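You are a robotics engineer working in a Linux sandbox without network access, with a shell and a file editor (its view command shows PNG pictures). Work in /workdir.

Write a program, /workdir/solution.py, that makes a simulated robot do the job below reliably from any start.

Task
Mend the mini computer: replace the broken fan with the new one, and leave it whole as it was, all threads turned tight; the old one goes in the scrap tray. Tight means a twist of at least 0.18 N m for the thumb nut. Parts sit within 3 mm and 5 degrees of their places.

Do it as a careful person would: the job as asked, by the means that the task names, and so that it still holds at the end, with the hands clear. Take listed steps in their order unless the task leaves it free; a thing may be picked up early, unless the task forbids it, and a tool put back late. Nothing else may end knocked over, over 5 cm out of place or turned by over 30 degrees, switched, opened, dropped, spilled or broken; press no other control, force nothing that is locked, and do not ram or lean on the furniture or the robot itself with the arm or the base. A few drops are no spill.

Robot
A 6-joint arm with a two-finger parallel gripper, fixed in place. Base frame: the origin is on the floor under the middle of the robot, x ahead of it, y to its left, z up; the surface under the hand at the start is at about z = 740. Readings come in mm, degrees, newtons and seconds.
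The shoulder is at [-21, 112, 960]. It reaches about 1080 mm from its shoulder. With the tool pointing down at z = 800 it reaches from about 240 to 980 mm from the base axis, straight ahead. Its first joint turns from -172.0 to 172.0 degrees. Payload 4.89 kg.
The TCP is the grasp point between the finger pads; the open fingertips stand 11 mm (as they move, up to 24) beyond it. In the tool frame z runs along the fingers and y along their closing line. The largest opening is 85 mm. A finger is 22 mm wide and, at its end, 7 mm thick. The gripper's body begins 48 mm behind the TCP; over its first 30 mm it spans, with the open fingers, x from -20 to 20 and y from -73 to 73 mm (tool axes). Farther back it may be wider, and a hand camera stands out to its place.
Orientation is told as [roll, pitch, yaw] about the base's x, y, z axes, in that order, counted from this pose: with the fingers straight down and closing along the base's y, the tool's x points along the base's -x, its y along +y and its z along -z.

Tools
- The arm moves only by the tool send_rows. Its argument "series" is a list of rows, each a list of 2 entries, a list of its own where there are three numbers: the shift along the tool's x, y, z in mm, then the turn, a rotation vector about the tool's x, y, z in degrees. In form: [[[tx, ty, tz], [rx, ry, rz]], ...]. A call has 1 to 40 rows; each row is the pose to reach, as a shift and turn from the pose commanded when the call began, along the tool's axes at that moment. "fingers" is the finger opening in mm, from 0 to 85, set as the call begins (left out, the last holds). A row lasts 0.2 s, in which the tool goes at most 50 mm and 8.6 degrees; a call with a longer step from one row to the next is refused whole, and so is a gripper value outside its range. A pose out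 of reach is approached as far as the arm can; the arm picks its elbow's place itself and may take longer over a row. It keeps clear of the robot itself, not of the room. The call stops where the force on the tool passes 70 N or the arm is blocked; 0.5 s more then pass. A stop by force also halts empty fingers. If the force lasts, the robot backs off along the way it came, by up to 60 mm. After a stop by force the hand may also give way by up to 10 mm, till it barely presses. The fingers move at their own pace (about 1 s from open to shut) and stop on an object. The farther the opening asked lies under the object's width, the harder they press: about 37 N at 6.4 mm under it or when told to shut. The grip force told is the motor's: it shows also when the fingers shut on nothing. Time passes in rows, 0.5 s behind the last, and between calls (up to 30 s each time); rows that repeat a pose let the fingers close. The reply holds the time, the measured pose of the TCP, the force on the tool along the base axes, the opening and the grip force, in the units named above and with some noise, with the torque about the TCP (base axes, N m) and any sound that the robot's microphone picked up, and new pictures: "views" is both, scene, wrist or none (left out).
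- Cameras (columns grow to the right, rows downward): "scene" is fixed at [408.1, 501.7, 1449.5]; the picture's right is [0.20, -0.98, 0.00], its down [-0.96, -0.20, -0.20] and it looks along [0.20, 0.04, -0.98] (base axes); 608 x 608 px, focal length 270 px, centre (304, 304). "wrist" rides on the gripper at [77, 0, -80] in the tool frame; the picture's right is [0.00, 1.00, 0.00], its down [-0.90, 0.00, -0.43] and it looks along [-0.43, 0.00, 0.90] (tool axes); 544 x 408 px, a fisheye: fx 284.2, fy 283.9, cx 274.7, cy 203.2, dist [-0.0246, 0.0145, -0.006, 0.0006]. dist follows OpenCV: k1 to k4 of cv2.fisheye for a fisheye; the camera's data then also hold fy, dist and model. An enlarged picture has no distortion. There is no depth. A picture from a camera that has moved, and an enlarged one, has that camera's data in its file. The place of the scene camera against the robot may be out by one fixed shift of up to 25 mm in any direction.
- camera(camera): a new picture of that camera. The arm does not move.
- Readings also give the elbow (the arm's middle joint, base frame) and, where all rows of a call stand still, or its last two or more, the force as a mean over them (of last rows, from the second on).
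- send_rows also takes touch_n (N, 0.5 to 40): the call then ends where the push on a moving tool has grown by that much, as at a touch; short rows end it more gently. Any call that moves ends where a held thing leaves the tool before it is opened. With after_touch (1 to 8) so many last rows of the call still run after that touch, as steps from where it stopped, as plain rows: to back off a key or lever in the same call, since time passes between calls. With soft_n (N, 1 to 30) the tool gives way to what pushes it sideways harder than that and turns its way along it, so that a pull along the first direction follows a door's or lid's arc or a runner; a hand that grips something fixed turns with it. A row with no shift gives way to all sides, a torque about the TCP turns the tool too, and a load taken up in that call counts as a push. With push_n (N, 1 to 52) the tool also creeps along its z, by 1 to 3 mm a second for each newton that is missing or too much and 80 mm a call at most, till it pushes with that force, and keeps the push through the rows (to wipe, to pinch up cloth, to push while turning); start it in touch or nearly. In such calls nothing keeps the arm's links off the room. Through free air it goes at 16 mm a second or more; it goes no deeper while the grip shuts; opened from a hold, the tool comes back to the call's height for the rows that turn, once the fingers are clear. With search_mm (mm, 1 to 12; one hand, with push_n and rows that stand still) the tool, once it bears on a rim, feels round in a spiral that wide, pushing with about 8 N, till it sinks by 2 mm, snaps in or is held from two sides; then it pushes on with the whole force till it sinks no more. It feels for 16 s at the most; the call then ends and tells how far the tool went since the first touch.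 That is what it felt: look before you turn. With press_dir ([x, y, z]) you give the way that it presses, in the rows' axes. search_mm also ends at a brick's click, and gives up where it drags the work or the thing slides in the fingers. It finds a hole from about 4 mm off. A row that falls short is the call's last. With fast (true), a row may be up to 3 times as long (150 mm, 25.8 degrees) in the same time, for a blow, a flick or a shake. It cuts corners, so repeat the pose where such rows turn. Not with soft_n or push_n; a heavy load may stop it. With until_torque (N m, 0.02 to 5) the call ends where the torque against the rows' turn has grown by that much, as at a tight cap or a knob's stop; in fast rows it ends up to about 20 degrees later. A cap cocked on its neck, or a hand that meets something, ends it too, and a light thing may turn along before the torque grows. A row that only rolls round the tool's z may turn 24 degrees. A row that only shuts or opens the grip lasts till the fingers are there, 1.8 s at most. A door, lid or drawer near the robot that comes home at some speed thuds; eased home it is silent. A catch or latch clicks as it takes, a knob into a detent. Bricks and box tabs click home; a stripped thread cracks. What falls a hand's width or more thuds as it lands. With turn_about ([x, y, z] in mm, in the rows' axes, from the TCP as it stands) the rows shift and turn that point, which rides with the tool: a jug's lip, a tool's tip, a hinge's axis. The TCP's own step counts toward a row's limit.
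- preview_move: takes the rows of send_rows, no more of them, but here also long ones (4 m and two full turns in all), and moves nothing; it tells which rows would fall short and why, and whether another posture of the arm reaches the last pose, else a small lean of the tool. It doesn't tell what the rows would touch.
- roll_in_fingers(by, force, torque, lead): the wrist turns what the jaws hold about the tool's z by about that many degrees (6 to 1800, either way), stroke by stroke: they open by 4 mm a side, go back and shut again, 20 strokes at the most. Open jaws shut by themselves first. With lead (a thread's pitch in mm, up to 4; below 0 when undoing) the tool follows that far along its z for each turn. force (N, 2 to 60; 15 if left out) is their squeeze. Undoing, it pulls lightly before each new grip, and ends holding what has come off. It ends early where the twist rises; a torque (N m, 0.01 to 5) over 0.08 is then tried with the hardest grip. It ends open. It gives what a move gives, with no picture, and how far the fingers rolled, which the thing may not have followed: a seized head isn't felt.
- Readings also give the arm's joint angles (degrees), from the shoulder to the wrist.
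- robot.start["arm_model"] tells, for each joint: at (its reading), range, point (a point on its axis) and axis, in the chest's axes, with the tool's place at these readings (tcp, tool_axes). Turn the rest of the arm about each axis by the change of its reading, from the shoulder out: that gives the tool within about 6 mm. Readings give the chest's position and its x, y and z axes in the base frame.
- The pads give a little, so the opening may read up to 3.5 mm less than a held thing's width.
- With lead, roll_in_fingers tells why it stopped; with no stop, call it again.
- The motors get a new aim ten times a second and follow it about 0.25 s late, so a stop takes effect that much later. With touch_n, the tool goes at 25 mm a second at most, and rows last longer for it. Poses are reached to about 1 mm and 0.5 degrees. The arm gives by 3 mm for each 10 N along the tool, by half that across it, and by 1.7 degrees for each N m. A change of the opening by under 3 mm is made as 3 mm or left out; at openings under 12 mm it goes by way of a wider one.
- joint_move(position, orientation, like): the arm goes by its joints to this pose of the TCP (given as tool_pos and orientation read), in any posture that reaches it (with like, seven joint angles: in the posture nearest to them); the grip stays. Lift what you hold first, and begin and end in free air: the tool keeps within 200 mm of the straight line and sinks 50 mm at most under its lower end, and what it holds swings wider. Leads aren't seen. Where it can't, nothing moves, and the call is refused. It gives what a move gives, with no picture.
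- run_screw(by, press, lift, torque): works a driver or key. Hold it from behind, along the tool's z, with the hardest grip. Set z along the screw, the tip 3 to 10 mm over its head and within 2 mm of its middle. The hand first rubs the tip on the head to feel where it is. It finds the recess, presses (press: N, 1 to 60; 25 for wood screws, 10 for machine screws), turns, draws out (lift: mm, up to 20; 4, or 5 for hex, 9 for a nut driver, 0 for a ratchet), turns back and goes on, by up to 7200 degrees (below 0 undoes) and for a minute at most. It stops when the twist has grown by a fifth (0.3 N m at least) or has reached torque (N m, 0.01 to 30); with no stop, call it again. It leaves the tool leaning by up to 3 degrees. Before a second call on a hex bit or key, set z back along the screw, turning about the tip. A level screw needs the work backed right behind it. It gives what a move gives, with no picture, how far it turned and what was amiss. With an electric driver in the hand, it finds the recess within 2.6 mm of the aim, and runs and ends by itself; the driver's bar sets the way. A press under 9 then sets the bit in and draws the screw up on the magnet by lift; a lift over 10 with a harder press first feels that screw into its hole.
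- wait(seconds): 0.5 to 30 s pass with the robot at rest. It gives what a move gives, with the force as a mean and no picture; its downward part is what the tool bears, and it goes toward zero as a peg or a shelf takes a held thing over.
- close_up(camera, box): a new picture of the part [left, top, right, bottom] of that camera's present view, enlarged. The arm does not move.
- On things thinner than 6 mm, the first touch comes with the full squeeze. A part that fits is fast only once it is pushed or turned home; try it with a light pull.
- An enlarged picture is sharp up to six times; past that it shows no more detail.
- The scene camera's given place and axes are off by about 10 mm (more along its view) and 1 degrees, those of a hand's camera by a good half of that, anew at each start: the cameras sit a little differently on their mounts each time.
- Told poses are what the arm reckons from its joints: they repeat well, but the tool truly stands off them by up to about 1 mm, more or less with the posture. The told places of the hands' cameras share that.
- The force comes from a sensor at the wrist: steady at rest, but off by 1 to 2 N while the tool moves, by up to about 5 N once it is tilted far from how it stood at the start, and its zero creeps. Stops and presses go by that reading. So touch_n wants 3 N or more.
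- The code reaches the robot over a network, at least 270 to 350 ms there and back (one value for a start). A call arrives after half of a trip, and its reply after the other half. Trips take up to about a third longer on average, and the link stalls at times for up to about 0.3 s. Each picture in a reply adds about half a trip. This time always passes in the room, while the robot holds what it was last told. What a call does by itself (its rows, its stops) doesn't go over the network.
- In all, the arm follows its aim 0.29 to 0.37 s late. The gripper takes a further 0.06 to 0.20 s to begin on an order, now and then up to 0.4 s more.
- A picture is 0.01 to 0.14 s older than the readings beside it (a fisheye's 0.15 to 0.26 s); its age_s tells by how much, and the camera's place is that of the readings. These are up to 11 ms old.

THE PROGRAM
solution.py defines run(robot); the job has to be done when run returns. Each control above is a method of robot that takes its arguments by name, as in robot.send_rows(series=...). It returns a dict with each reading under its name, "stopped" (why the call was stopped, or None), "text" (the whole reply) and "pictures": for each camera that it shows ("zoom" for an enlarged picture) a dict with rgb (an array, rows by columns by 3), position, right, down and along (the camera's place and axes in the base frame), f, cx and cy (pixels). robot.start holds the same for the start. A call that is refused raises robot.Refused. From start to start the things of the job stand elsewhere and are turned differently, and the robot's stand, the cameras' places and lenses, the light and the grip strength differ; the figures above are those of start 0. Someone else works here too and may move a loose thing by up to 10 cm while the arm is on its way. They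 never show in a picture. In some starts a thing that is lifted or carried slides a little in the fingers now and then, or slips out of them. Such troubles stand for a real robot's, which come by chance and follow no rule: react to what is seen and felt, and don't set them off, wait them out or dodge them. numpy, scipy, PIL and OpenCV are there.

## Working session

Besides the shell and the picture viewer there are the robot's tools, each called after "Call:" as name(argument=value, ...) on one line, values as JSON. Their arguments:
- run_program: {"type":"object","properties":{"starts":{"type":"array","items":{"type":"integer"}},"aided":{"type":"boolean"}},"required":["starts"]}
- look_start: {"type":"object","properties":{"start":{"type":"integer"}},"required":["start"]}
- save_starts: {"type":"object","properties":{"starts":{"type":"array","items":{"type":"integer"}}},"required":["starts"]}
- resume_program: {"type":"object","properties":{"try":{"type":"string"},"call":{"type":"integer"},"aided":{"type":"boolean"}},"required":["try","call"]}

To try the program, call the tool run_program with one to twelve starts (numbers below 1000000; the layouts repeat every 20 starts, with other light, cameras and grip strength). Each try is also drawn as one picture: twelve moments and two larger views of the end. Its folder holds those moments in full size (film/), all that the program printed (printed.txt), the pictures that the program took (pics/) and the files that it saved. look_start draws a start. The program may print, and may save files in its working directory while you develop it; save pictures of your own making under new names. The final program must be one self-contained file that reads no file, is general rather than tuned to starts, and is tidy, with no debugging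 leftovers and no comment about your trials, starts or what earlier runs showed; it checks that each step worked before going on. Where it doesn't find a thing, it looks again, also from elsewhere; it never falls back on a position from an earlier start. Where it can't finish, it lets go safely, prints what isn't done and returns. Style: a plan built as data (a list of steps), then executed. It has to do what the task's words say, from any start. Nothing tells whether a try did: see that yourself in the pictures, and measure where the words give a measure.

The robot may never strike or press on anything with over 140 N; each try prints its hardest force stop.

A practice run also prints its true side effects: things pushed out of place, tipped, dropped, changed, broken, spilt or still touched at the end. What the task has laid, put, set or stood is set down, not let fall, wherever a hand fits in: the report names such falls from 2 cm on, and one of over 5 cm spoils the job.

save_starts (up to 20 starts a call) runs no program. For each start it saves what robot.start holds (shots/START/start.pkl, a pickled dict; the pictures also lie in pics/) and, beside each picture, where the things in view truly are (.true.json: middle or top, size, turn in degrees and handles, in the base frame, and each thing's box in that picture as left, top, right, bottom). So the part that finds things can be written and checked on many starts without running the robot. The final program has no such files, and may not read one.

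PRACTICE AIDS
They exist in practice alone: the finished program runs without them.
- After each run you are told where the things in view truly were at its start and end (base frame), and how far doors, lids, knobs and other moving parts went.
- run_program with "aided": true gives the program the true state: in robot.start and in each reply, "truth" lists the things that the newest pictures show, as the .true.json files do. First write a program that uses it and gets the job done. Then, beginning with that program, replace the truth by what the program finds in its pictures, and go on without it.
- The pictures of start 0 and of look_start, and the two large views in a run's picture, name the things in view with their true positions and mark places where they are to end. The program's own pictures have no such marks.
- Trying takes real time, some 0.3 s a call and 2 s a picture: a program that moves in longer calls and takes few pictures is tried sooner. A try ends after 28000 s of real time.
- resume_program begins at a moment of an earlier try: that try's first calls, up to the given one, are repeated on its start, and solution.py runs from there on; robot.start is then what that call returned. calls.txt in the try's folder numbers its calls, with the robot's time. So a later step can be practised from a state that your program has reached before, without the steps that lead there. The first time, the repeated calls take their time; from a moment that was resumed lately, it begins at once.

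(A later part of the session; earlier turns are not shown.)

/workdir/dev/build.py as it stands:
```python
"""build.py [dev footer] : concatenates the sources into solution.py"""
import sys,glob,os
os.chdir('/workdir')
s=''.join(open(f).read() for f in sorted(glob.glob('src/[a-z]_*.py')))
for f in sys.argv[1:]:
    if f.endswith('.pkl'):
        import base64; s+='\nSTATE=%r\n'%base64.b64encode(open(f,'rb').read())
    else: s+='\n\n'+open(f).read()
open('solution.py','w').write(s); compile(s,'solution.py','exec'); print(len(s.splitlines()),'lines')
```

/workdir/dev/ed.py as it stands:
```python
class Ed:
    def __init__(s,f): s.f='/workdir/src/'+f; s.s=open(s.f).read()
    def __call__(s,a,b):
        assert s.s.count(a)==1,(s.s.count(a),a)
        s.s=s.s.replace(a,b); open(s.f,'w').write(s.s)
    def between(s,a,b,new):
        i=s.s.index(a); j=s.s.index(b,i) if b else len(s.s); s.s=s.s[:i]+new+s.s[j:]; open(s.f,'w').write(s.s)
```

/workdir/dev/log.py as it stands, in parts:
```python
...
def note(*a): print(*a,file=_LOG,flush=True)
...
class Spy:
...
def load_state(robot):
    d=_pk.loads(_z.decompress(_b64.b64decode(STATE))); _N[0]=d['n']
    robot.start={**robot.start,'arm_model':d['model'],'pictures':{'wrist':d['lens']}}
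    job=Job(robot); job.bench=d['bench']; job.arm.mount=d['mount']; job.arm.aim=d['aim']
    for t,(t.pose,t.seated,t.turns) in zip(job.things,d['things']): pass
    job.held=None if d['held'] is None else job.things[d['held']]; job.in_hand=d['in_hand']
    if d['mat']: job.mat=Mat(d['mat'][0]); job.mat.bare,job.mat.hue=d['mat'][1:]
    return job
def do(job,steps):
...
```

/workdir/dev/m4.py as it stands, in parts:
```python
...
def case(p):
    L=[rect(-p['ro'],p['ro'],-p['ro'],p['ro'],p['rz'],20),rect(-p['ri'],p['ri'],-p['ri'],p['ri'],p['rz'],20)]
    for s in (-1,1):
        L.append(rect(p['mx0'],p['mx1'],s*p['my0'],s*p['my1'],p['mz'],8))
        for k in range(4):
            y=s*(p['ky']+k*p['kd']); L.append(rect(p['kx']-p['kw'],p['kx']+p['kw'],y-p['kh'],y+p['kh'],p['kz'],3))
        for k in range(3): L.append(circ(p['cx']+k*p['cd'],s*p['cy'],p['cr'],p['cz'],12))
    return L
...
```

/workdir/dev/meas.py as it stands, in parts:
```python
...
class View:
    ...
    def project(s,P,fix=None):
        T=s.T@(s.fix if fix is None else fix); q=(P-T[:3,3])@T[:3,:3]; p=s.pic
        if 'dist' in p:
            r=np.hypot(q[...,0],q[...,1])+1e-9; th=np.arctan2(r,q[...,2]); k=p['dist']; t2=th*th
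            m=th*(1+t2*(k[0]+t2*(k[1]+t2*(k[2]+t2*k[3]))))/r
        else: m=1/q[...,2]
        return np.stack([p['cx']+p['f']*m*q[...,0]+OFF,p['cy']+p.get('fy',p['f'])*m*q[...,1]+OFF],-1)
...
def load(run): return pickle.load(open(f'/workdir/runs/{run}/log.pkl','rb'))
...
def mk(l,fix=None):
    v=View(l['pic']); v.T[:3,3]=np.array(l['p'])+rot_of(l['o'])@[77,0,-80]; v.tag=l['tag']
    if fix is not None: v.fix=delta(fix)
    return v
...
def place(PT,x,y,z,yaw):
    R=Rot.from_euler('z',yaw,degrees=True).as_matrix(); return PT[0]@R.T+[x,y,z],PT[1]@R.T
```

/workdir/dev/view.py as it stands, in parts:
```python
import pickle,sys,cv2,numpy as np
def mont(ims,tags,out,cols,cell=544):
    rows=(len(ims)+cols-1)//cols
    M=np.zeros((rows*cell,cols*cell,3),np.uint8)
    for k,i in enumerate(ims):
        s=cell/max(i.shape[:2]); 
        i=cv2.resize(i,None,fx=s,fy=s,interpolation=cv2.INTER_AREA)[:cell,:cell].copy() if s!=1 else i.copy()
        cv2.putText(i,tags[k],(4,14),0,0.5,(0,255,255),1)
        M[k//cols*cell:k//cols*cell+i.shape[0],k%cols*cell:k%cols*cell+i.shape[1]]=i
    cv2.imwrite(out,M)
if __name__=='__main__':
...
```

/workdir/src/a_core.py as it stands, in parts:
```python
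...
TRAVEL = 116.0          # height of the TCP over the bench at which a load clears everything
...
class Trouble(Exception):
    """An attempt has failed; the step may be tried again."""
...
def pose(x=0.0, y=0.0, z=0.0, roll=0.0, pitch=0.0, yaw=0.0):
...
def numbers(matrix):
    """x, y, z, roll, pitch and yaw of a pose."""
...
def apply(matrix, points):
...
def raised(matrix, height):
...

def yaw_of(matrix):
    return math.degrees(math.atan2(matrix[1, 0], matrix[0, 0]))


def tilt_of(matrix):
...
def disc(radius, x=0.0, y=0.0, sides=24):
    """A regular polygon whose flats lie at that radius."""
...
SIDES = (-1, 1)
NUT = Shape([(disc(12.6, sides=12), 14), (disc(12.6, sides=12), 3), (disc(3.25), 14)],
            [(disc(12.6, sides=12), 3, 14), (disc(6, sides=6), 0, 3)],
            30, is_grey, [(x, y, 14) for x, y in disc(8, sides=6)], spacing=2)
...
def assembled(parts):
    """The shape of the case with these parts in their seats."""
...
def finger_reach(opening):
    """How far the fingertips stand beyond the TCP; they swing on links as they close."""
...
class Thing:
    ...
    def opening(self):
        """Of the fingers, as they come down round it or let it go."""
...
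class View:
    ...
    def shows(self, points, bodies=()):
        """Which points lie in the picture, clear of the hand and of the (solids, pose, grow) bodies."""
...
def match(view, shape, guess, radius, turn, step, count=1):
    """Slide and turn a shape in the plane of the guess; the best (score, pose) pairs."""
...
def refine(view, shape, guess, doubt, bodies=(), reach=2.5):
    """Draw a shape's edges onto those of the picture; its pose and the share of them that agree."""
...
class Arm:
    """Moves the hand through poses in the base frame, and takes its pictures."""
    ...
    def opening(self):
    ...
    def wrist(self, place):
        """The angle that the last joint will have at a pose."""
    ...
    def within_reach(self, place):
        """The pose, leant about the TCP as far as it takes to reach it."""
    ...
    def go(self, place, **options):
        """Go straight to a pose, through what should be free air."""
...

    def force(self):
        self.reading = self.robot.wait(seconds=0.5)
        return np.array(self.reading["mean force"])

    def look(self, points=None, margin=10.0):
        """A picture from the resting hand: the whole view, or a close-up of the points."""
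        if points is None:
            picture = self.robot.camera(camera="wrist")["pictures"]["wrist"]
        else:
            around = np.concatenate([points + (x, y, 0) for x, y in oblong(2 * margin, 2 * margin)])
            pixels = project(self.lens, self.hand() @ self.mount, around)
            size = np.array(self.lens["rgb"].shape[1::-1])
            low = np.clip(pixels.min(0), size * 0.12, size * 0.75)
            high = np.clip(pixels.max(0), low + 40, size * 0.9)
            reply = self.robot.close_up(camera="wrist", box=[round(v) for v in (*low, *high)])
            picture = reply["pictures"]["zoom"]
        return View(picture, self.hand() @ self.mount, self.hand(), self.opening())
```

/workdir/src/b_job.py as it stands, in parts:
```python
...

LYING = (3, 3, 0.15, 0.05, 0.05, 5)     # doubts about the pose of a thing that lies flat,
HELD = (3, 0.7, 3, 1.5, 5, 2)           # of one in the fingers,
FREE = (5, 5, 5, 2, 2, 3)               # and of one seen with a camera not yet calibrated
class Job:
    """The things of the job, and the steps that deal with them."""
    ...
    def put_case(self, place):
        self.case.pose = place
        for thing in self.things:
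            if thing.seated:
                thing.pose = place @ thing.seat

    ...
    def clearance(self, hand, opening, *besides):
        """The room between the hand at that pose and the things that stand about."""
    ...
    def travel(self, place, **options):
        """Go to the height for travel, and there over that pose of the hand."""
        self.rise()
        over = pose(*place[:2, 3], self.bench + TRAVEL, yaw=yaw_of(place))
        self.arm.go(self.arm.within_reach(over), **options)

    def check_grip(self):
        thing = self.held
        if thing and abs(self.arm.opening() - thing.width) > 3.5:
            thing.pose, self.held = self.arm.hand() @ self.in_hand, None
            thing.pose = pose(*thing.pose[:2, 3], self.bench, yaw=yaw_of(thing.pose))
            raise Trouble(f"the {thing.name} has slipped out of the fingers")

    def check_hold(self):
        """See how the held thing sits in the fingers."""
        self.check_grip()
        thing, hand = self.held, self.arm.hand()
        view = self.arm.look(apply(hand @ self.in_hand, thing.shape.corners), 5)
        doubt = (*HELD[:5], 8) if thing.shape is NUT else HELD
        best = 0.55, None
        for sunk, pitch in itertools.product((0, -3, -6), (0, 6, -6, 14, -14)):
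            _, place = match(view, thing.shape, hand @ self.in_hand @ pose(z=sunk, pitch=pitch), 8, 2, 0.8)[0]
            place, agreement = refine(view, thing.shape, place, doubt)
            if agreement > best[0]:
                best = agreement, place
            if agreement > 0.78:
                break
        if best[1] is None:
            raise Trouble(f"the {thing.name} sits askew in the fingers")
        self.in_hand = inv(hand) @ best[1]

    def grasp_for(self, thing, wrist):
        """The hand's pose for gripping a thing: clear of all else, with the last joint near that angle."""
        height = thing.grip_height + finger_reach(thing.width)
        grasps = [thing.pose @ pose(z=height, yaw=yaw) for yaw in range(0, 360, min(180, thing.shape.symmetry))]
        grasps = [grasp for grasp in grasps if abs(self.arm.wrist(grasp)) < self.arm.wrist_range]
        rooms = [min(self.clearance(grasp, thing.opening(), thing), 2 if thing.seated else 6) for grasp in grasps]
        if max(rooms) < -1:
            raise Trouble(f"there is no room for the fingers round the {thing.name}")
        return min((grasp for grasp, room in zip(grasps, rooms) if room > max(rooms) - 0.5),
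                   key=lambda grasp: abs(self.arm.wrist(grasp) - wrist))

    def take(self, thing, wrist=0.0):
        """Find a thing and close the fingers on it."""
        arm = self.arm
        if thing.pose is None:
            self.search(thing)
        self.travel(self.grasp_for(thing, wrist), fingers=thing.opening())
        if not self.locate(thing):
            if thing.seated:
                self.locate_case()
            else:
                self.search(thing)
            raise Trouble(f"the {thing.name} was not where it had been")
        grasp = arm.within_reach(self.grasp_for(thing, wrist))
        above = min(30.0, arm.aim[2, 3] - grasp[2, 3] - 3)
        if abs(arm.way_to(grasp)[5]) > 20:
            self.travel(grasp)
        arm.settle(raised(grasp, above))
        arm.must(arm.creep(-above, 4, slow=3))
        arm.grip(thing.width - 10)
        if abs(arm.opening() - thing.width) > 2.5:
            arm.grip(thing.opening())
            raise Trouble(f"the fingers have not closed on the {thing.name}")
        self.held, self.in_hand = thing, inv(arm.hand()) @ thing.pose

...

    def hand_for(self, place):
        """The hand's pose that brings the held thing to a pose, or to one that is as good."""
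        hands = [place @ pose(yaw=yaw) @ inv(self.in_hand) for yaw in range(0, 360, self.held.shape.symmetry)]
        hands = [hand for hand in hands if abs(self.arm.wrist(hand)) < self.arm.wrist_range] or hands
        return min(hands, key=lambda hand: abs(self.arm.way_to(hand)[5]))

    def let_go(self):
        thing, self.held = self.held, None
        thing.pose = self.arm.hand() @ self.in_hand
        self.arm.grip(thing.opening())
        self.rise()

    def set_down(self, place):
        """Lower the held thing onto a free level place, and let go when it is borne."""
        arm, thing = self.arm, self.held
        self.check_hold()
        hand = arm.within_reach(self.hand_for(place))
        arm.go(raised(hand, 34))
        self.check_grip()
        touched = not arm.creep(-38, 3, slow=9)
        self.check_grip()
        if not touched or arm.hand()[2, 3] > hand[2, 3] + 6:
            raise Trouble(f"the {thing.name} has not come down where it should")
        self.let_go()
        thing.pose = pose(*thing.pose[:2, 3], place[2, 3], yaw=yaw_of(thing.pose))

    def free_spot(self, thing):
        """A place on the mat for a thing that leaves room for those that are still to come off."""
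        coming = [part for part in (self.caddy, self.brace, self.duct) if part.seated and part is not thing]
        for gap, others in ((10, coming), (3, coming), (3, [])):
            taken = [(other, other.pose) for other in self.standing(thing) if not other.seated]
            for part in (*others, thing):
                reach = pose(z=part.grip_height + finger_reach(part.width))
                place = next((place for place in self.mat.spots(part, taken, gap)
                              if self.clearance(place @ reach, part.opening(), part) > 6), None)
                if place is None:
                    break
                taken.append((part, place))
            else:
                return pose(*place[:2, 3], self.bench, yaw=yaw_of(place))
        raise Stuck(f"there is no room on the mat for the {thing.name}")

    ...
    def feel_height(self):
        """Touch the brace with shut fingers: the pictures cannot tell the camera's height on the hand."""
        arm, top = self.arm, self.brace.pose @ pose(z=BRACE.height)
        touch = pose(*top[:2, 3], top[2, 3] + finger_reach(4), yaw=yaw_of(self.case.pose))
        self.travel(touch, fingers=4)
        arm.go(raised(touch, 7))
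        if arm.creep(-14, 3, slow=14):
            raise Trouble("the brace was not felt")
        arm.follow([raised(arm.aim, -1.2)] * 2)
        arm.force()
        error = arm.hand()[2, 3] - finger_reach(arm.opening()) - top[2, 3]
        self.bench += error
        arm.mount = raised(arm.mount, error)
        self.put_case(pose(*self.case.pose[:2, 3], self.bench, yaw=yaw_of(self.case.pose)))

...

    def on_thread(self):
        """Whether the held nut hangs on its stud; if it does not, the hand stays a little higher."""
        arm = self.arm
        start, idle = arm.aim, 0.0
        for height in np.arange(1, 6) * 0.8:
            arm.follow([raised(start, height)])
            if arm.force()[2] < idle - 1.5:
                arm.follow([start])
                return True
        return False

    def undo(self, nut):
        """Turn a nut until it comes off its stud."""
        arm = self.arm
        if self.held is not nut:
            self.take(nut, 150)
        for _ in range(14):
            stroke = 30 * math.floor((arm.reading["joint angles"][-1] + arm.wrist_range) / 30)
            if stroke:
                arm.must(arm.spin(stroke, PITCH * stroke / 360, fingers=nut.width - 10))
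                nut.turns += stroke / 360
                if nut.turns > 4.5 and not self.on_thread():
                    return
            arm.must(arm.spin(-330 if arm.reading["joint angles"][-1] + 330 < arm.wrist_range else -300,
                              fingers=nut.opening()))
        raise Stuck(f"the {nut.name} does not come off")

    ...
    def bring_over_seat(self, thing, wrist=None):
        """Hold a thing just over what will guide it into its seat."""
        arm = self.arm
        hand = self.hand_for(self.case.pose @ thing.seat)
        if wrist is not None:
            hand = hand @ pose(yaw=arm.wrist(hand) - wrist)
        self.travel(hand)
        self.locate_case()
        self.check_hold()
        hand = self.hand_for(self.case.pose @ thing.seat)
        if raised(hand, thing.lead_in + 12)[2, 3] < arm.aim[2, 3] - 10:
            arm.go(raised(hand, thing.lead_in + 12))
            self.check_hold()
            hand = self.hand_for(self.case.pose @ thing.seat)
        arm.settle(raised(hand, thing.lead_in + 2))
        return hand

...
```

```bash
cd /workdir && grep "true thumb" runs/011_start0/log.txt | tail -12; python3 - <<'EOF'
import sys; sys.path.insert(0,'dev')
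from ed import Ed
a=Ed('a_core.py'); b=Ed('b_job.py')
a.s=a.s.replace('disc(12.6,','disc(12.56,'); a('def yaw_of(','''def levelled(matrix, z):
    return pose(*matrix[:2, 3], z, yaw=yaw_of(matrix))


def yaw_of(''')
a.between('    def force(self):','    def look(','''    def force(self):
        """The upward force on the hand."""
        return self.reading["contact_force"][2]

''')
b('''        self.case.pose = place
        for thing in self.things:
            if thing.seated:
                thing.pose = place @ thing.seat''','''        self.case.pose = levelled(place, self.bench)
        for thing in self.things:
            if thing.seated:
                thing.pose = self.case.pose @ thing.seat''')
b('LYING = (3, 3, 0.15, 0.05, 0.05, 5) ','LYING = (3, 3, 0.03, 0.02, 0.02, 5) ')
b('''        arm.follow([raised(arm.aim, -1.2)] * 2)
        arm.force()
''','''        arm.follow([raised(arm.aim, -1.2)] * 2)
''')
b('self.put_case(pose(*self.case.pose[:2, 3], self.bench, yaw=yaw_of(self.case.pose)))','self.put_case(self.case.pose)')
b('''        over = pose(*place[:2, 3], self.bench + TRAVEL, yaw=yaw_of(place))
        self.arm.go(self.arm.within_reach(over), **options)''','''        self.arm.go(self.arm.within_reach(levelled(place, self.bench + TRAVEL)), **options)''')
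b('''            thing.pose, self.held = self.arm.hand() @ self.in_hand, None
            thing.pose = pose(*thing.pose[:2, 3], self.bench, yaw=yaw_of(thing.pose))
''','''            thing.pose, self.held = levelled(self.arm.hand() @ self.in_hand, self.bench), None
''')
b('''        self.in_hand = inv(hand) @ best[1]
''','''        self.in_hand = inv(hand) @ best[1]
        if math.radians(tilt_of(self.in_hand)) * thing.shape.radius < 0.4:
            square = hand @ levelled(self.in_hand, self.in_hand[2, 3])
            self.in_hand = inv(hand) @ refine(view, thing.shape, square, (1, 1, 1, 0.02, 0.02, 1), reach=1)[0]
''')
b.between('    def grasp_for(','    def take(','''    def roomiest(self, hands, thing, wrist):
        """Of the poses that leave the fingers most room, the one with the last joint nearest that angle."""
        hands = [hand for hand in hands if abs(self.arm.wrist(hand)) < self.arm.wrist_range] or hands
        rooms = [min(self.clearance(hand, thing.opening(), thing), 2 if thing.seated else 6) for hand in hands]
        if max(rooms) < -1:
            raise Trouble(f"there is no room for the fingers round the {thing.name}")
        return min((hand for hand, room in zip(hands, rooms) if room > max(rooms) - 0.5),
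                   key=lambda hand: abs(self.arm.wrist(hand) - wrist))

    def grasp_for(self, thing, wrist):
        """The hand's pose for gripping a thing."""
        height = thing.grip_height + finger_reach(thing.width)
        yaws = range(0, 360, min(180, thing.shape.symmetry))
        return self.roomiest([thing.pose @ pose(z=height, yaw=yaw) for yaw in yaws], thing, wrist)

''')
b.between('    def hand_for(','    def let_go(','''    def hand_for(self, place, wrist=None):
        """The hand's pose that brings the held thing to a pose, or to one that is as good."""
        hands = [place @ pose(yaw=yaw) @ inv(self.in_hand) for yaw in range(0, 360, self.held.shape.symmetry)]
        return self.roomiest(hands, self.held, self.arm.wrist(self.arm.aim) if wrist is None else wrist)

''')
b('thing.pose = pose(*thing.pose[:2, 3], place[2, 3], yaw=yaw_of(thing.pose))','thing.pose = levelled(thing.pose, place[2, 3])')
b('return pose(*place[:2, 3], self.bench, yaw=yaw_of(place))','return levelled(place, self.bench)')
b.between('    def on_thread(','    def undo(','''    def on_thread(self, idle):
        """Whether the held nut hangs on its stud; if it does not, the hand stays a little higher."""
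        arm, start = self.arm, self.arm.aim
        for height in np.arange(1, 5) * 0.95:
            arm.follow([raised(start, height)] * 2)
            if arm.force() < idle - 1.6:
                arm.follow([start])
                return True
        return False

''')
b('''        for _ in range(14):
            stroke''','''        for _ in range(14):
            idle = arm.force()
            stroke''')
b('self.on_thread():','self.on_thread(idle):')
b('''        hand = self.hand_for(self.case.pose @ thing.seat)
        if wrist is not None:
            hand = hand @ pose(yaw=arm.wrist(hand) - wrist)
        self.travel(hand)
''','''        self.travel(self.hand_for(self.case.pose @ thing.seat, wrist))
''')
b('''        self.let_go()
        thing.seated = True''','''        self.let_go()
        thing.seated = True
        self.put_case(self.case.pose)''')
EOF
cat >> dev/log.py <<'EOF'
_follow=Arm.follow
def follow(self,path,**k):
    ok=_follow(self,path,**k)
    if ok: note('          err',np.round(numbers(self.hand())[:3]-self.aim[:3,3],2).tolist(),np.round(numbers(inv(self.aim)@self.hand())[3:],2).tolist())
    return ok
Arm.follow=follow
EOF
cat > dev/r1.py <<'EOF'
def run(robot):
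    j=load_state(Spy(robot))
    do(j,[*[(j.lay_aside,t) for t in (j.nuts[1],j.brace,j.caddy,j.duct)],(j.scrap,j.old_fan),
          *[(j.install,t) for t in (j.new_fan,j.duct,j.caddy,j.brace)]])
EOF
python3 dev/build.py dev/log.py dev/r1.py runs/011_start0/state_76.pkl; sed -n 70,80p runs/011_start0/calls.txt | cut -c1-150
```

```text
        true thumb nut [638.0, 318.0, 803.0] -90.0 0
        true thumb nut [569.0, 25.0, 835.0] 128.0 0
        true thumb nut [638.0, 318.0, 803.0] -90.0 0
        true thumb nut [570.0, 25.0, 747.0] 105.0 0
        true thumb nut [638.0, 318.0, 803.0] -90.0 0
        true thumb nut [570.0, 25.0, 747.0] 105.0 0
        true thumb nut [636.0, 367.0, 835.0] 157.0 0
        true thumb nut [570.0, 25.0, 747.0] 105.0 0
        true thumb nut [636.0, 367.0, 835.0] 165.0 0
        true thumb nut [570.0, 25.0, 747.0] 105.0 0
        true thumb nut [637.0, 367.0, 835.0] 165.0 0
        true thumb nut [570.0, 25.0, 747.0] 105.0 0
1057 lines
70 160.6 s send_rows
71 163.3 s send_rows
72 163.7 s close_up
73 166.2 s send_rows
74 169.6 s send_rows
75 171.3 s send_rows
76 176.0 s send_rows
77 179.1 s send_rows
78 182.5 s send_rows
79 183.0 s close_up
80 183.6 s close_up
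```

```bash
cd /workdir/dev && cat > off.py <<'EOF'
import sys,time,pickle,json,glob,os,zlib
src=''.join(open(f).read() for f in sorted(glob.glob('/workdir/src/[a-z]_*.py')))
exec(compile(src,'sol','exec'))
from view import mont
def fmt(p): return None if p is None else np.round(numbers(p),2).tolist()
def views(run):
    out={}
    with open(f'/workdir/runs/{run}/views.pkl','rb') as f:
        while True:
            try: d=pickle.load(f)
            except EOFError: return out
            v=View({**d['lens'],'rgb':cv2.imdecode(d['jpg'],1)},d['camera'],d['hand'],d['opening']); v.truth=d['truth']; out[d['n']]=v
def state(run,n): return pickle.loads(zlib.decompress(open(f'/workdir/runs/{run}/state_{n}.pkl','rb').read()))
def draw(v,shape=None,place=None,bodies=(),im=None,col=(0,255,255)):
    if im is None: im=v.lens['rgb'][...,::-1].copy(); im=(255*(im/255.)**0.7).astype(np.uint8)
    if shape is None: return im
    P=apply(place,shape.points); s=v.shows(P,[*bodies,(shape.solids,place,-0.25)])
    for u,k in zip(v.project(P),s):
        if k: cv2.circle(im,(int(round(u[0])),int(round(u[1]))),1,col,-1)
    return im
class R: Refused=Exception
def job(s=0):
    r=R(); r.start=pickle.load(open(f'/workdir/shots/{s}/start.pkl','rb')); return Job(r)
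EOF
cat > t4.py <<'EOF'
from off import *
import meas
V=views('011_start0'); j=job(); whole=assembled([*j.covers,*j.nuts])
p=pickle.load(open('p0.pkl','rb')); fix=np.array([p[f'c{i}'] for i in range(6)])
L7=meas.load('007_start0'); l=L7[1]; m=meas.mk(l,fix); old=inv(pose(*l['p'],*l['o']))@m.T@m.fix
print('old mount',fmt(old)); new=state('011_start0',76)['mount']; print('new',fmt(new))
ims=[]
for M in (old,new):
  print()
  for n in (4,7,10,13,16):
    v=V[n]; v.camera=v.hand@M; P,a=refine(v,whole,pose(638,250,740),FREE); print(n,fmt(P),round(a,2), v.lens['f'],v.lens['cx'],v.lens['cy'],v.image.shape)
  for n in (72,121,126,131):
    v=V[n]; v.camera=v.hand@M; g=match(v,NUT,v.hand@pose(z=-28),4,15,0.8)[0][1]; P,a=refine(v,NUT,g,(3,3,3,.02,.02,8)); print(n,fmt(inv(v.hand)@P),round(a,2), v.lens['f'],v.lens['cx'],v.lens['cy'],v.image.shape)
    ims.append(draw(v,NUT,P))
mont(ims,['']*8,'../m1.png',4)
EOF
python3 t4.py
```

```text
old mount [-76.59, 3.81, 73.89, 155.01, 0.28, 88.94]
new [-76.15, 3.99, 73.87, 155.11, 0.38, 88.96]

4 [638.15, 250.41, 740.22, 0.06, 0.01, -0.22] 0.94 595.3 280.4 340.3 (544, 544, 3)
7 [638.31, 250.4, 739.89, -0.03, -0.06, -0.24] 0.92 410.1 359.8 222.7 (544, 544, 3)
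10 [637.65, 250.16, 739.86, 0.05, 0.19, -0.25] 0.94 343.7 156.7 321.5 (544, 544, 3)
13 [638.04, 250.24, 739.96, -0.02, 0.11, -0.14] 0.92 415.7 226.3 266.5 (544, 544, 3)
16 [638.09, 249.77, 740.09, -0.04, 0.03, -0.17] 0.95 385.5 223.7 336.8 (544, 544, 3)
72 [-0.56, 0.07, -26.79, -0.0, 0.0, -7.62] 0.81 1488.4 307.2 -102.6 (544, 544, 3)
121 [-0.33, 0.05, -26.78, 0.0, 0.0, -8.39] 0.81 1609.5 306.7 -137.2 (544, 544, 3)
126 [-0.29, 0.02, -26.87, 0.0, 0.0, -8.37] 0.81 1607.3 294.3 -142.9 (544, 544, 3)
131 [-0.29, 0.02, -26.87, 0.0, 0.0, -8.34] 0.81 1607.3 294.3 -142.9 (544, 544, 3)

4 [638.1, 250.13, 740.02, -0.04, 0.11, -0.2] 0.93 595.3 280.4 340.3 (544, 544, 3)
7 [638.16, 250.32, 739.72, 0.07, 0.04, -0.23] 0.92 410.1 359.8 222.7 (544, 544, 3)
10 [637.68, 249.99, 739.62, -0.04, 0.31, -0.23] 0.94 343.7 156.7 321.5 (544, 544, 3)
13 [638.2, 250.27, 739.69, -0.14, 0.03, -0.12] 0.93 415.7 226.3 266.5 (544, 544, 3)
16 [638.11, 249.97, 739.88, 0.03, -0.09, -0.16] 0.95 385.5 223.7 336.8 (544, 544, 3)
72 [-0.2, 0.11, -27.04, -0.0, 0.0, -7.6] 0.81 1488.4 307.2 -102.6 (544, 544, 3)
121 [0.04, 0.08, -27.04, 0.0, 0.0, -8.25] 0.81 1609.5 306.7 -137.2 (544, 544, 3)
126 [0.07, 0.06, -27.11, 0.0, 0.0, -8.34] 0.81 1607.3 294.3 -142.9 (544, 544, 3)
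131 [0.07, 0.06, -27.12, 0.0, 0.0, -8.28] 0.81 1607.3 294.3 -142.9 (544, 544, 3)
```

View /workdir/m1.png

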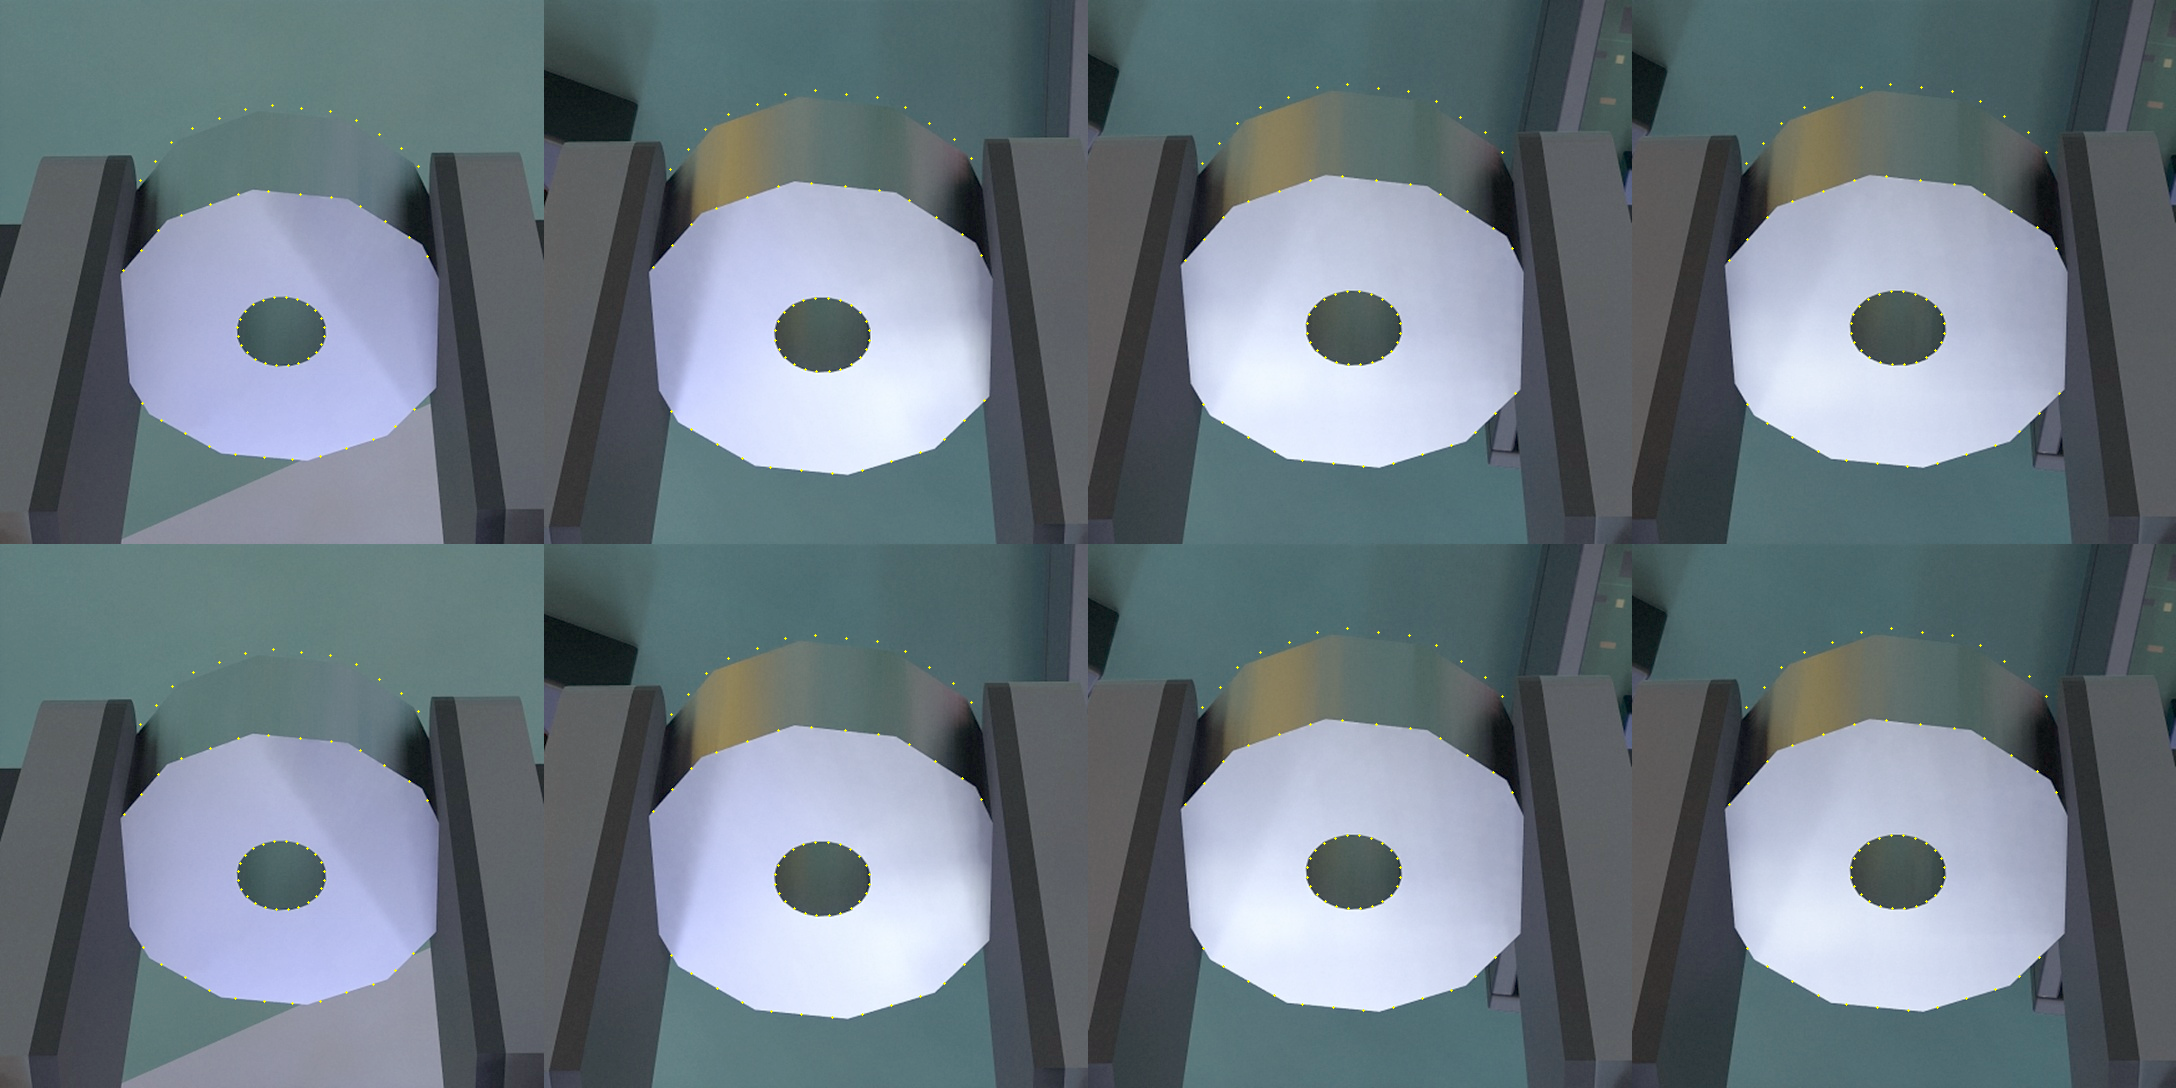

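```bash
cd /workdir && python3 - <<'EOF'
import sys; sys.path.insert(0,'dev')
from ed import Ed
a=Ed('a_core.py')
a('(disc(12.56, sides=12), 3), ','(disc(12.56, sides=12), 4), ')
a('[(disc(12.56, sides=12), 3, 14), (disc(6, sides=6), 0, 3)]','[(disc(12.56, sides=12), 4, 14), (disc(6, sides=6), 0, 4)]')
a('(self.points[:, 2] > 3))','(self.points[:, 2] > 0))')
EOF
cd dev; python3 t4.py | tail -4 | cut -c1-60; cd ..; python3 dev/build.py dev/log.py dev/r1.py runs/011_start0/state_76.pkl
```

```text
72 [-0.3, 0.11, -26.93, -0.0, 0.0, -7.54] 0.94 1488.4 307.2 
121 [-0.0, 0.09, -26.99, 0.0, 0.0, -8.28] 0.98 1609.5 306.7 
126 [0.04, 0.06, -27.08, 0.0, 0.0, -8.36] 0.98 1607.3 294.3 
131 [0.04, 0.06, -27.09, -0.0, 0.0, -8.28] 0.98 1607.3 294.3
1057 lines
```

Call:
resume_program(try="011_start0", call=76, aided=true)

```text
start 0: the program ran to its end; ended at 404 s after 96 calls; force stops 0; side effects: mc case was pushed out of place; mc duct is still touched; picture: runs/012_start0/film.png
truly, at the start (base frame, mm): new fan middle [576.0, 429.0, 747.0], turned 66.0 degrees; drive caddy middle [638.0, 250.0, 783.0], turned -90.0 degrees; red brace middle [638.0, 250.0, 792.0], turned -90.0 degrees; blue air duct middle [661.0, 250.0, 767.0], turned -90.0 degrees; thumb nut middle [638.0, 318.0, 803.0], turned -90.0 degrees; thumb nut middle [638.0, 182.0, 803.0], turned -90.0 degrees; scrap tray top [708.0, 480.0, 744.0], turned -90.0 degrees; open computer case middle [638.0, 250.0, 772.0], turned -90.0 degrees; scrap tray middle [708.0, 480.0, 755.0], turned -90.0 degrees
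truly, at the end (base frame, mm): new fan middle [576.0, 429.0, 747.0], turned 66.0 degrees; drive caddy middle [689.0, 13.0, 746.0], turned -180.0 degrees; red brace middle [509.0, 127.0, 744.0], turned -90.0 degrees; blue air duct middle [659.0, 103.0, 781.0], turned -90.0 degrees; thumb nut middle [635.0, 367.0, 747.0], turned 75.0 degrees; broken fan middle [636.0, 103.0, 780.0], turned -90.0 degrees; scrap tray top [708.0, 480.0, 744.0], turned -90.0 degrees; open computer case middle [636.0, 103.0, 786.0], turned -90.0 degrees; mini computer leaflet middle [897.0, 192.0, 873.0], turned -91.0 degrees; new display panel middle [628.0, -205.0, 765.0], turned 0.0 degrees; scrap tray middle [708.0, 480.0, 755.0], turned -90.0 degrees
lay_aside ['left thumb nut'] 117 288.9
lay_aside ['brace'] 132 321.0
lay_aside ['drive caddy'] 148 356.2
trouble lay_aside ['air duct'] the air duct has not come down where it should
trouble lay_aside ['air duct'] the air duct has not come down where it should
trouble lay_aside ['air duct'] the air duct has not come down where it should
```

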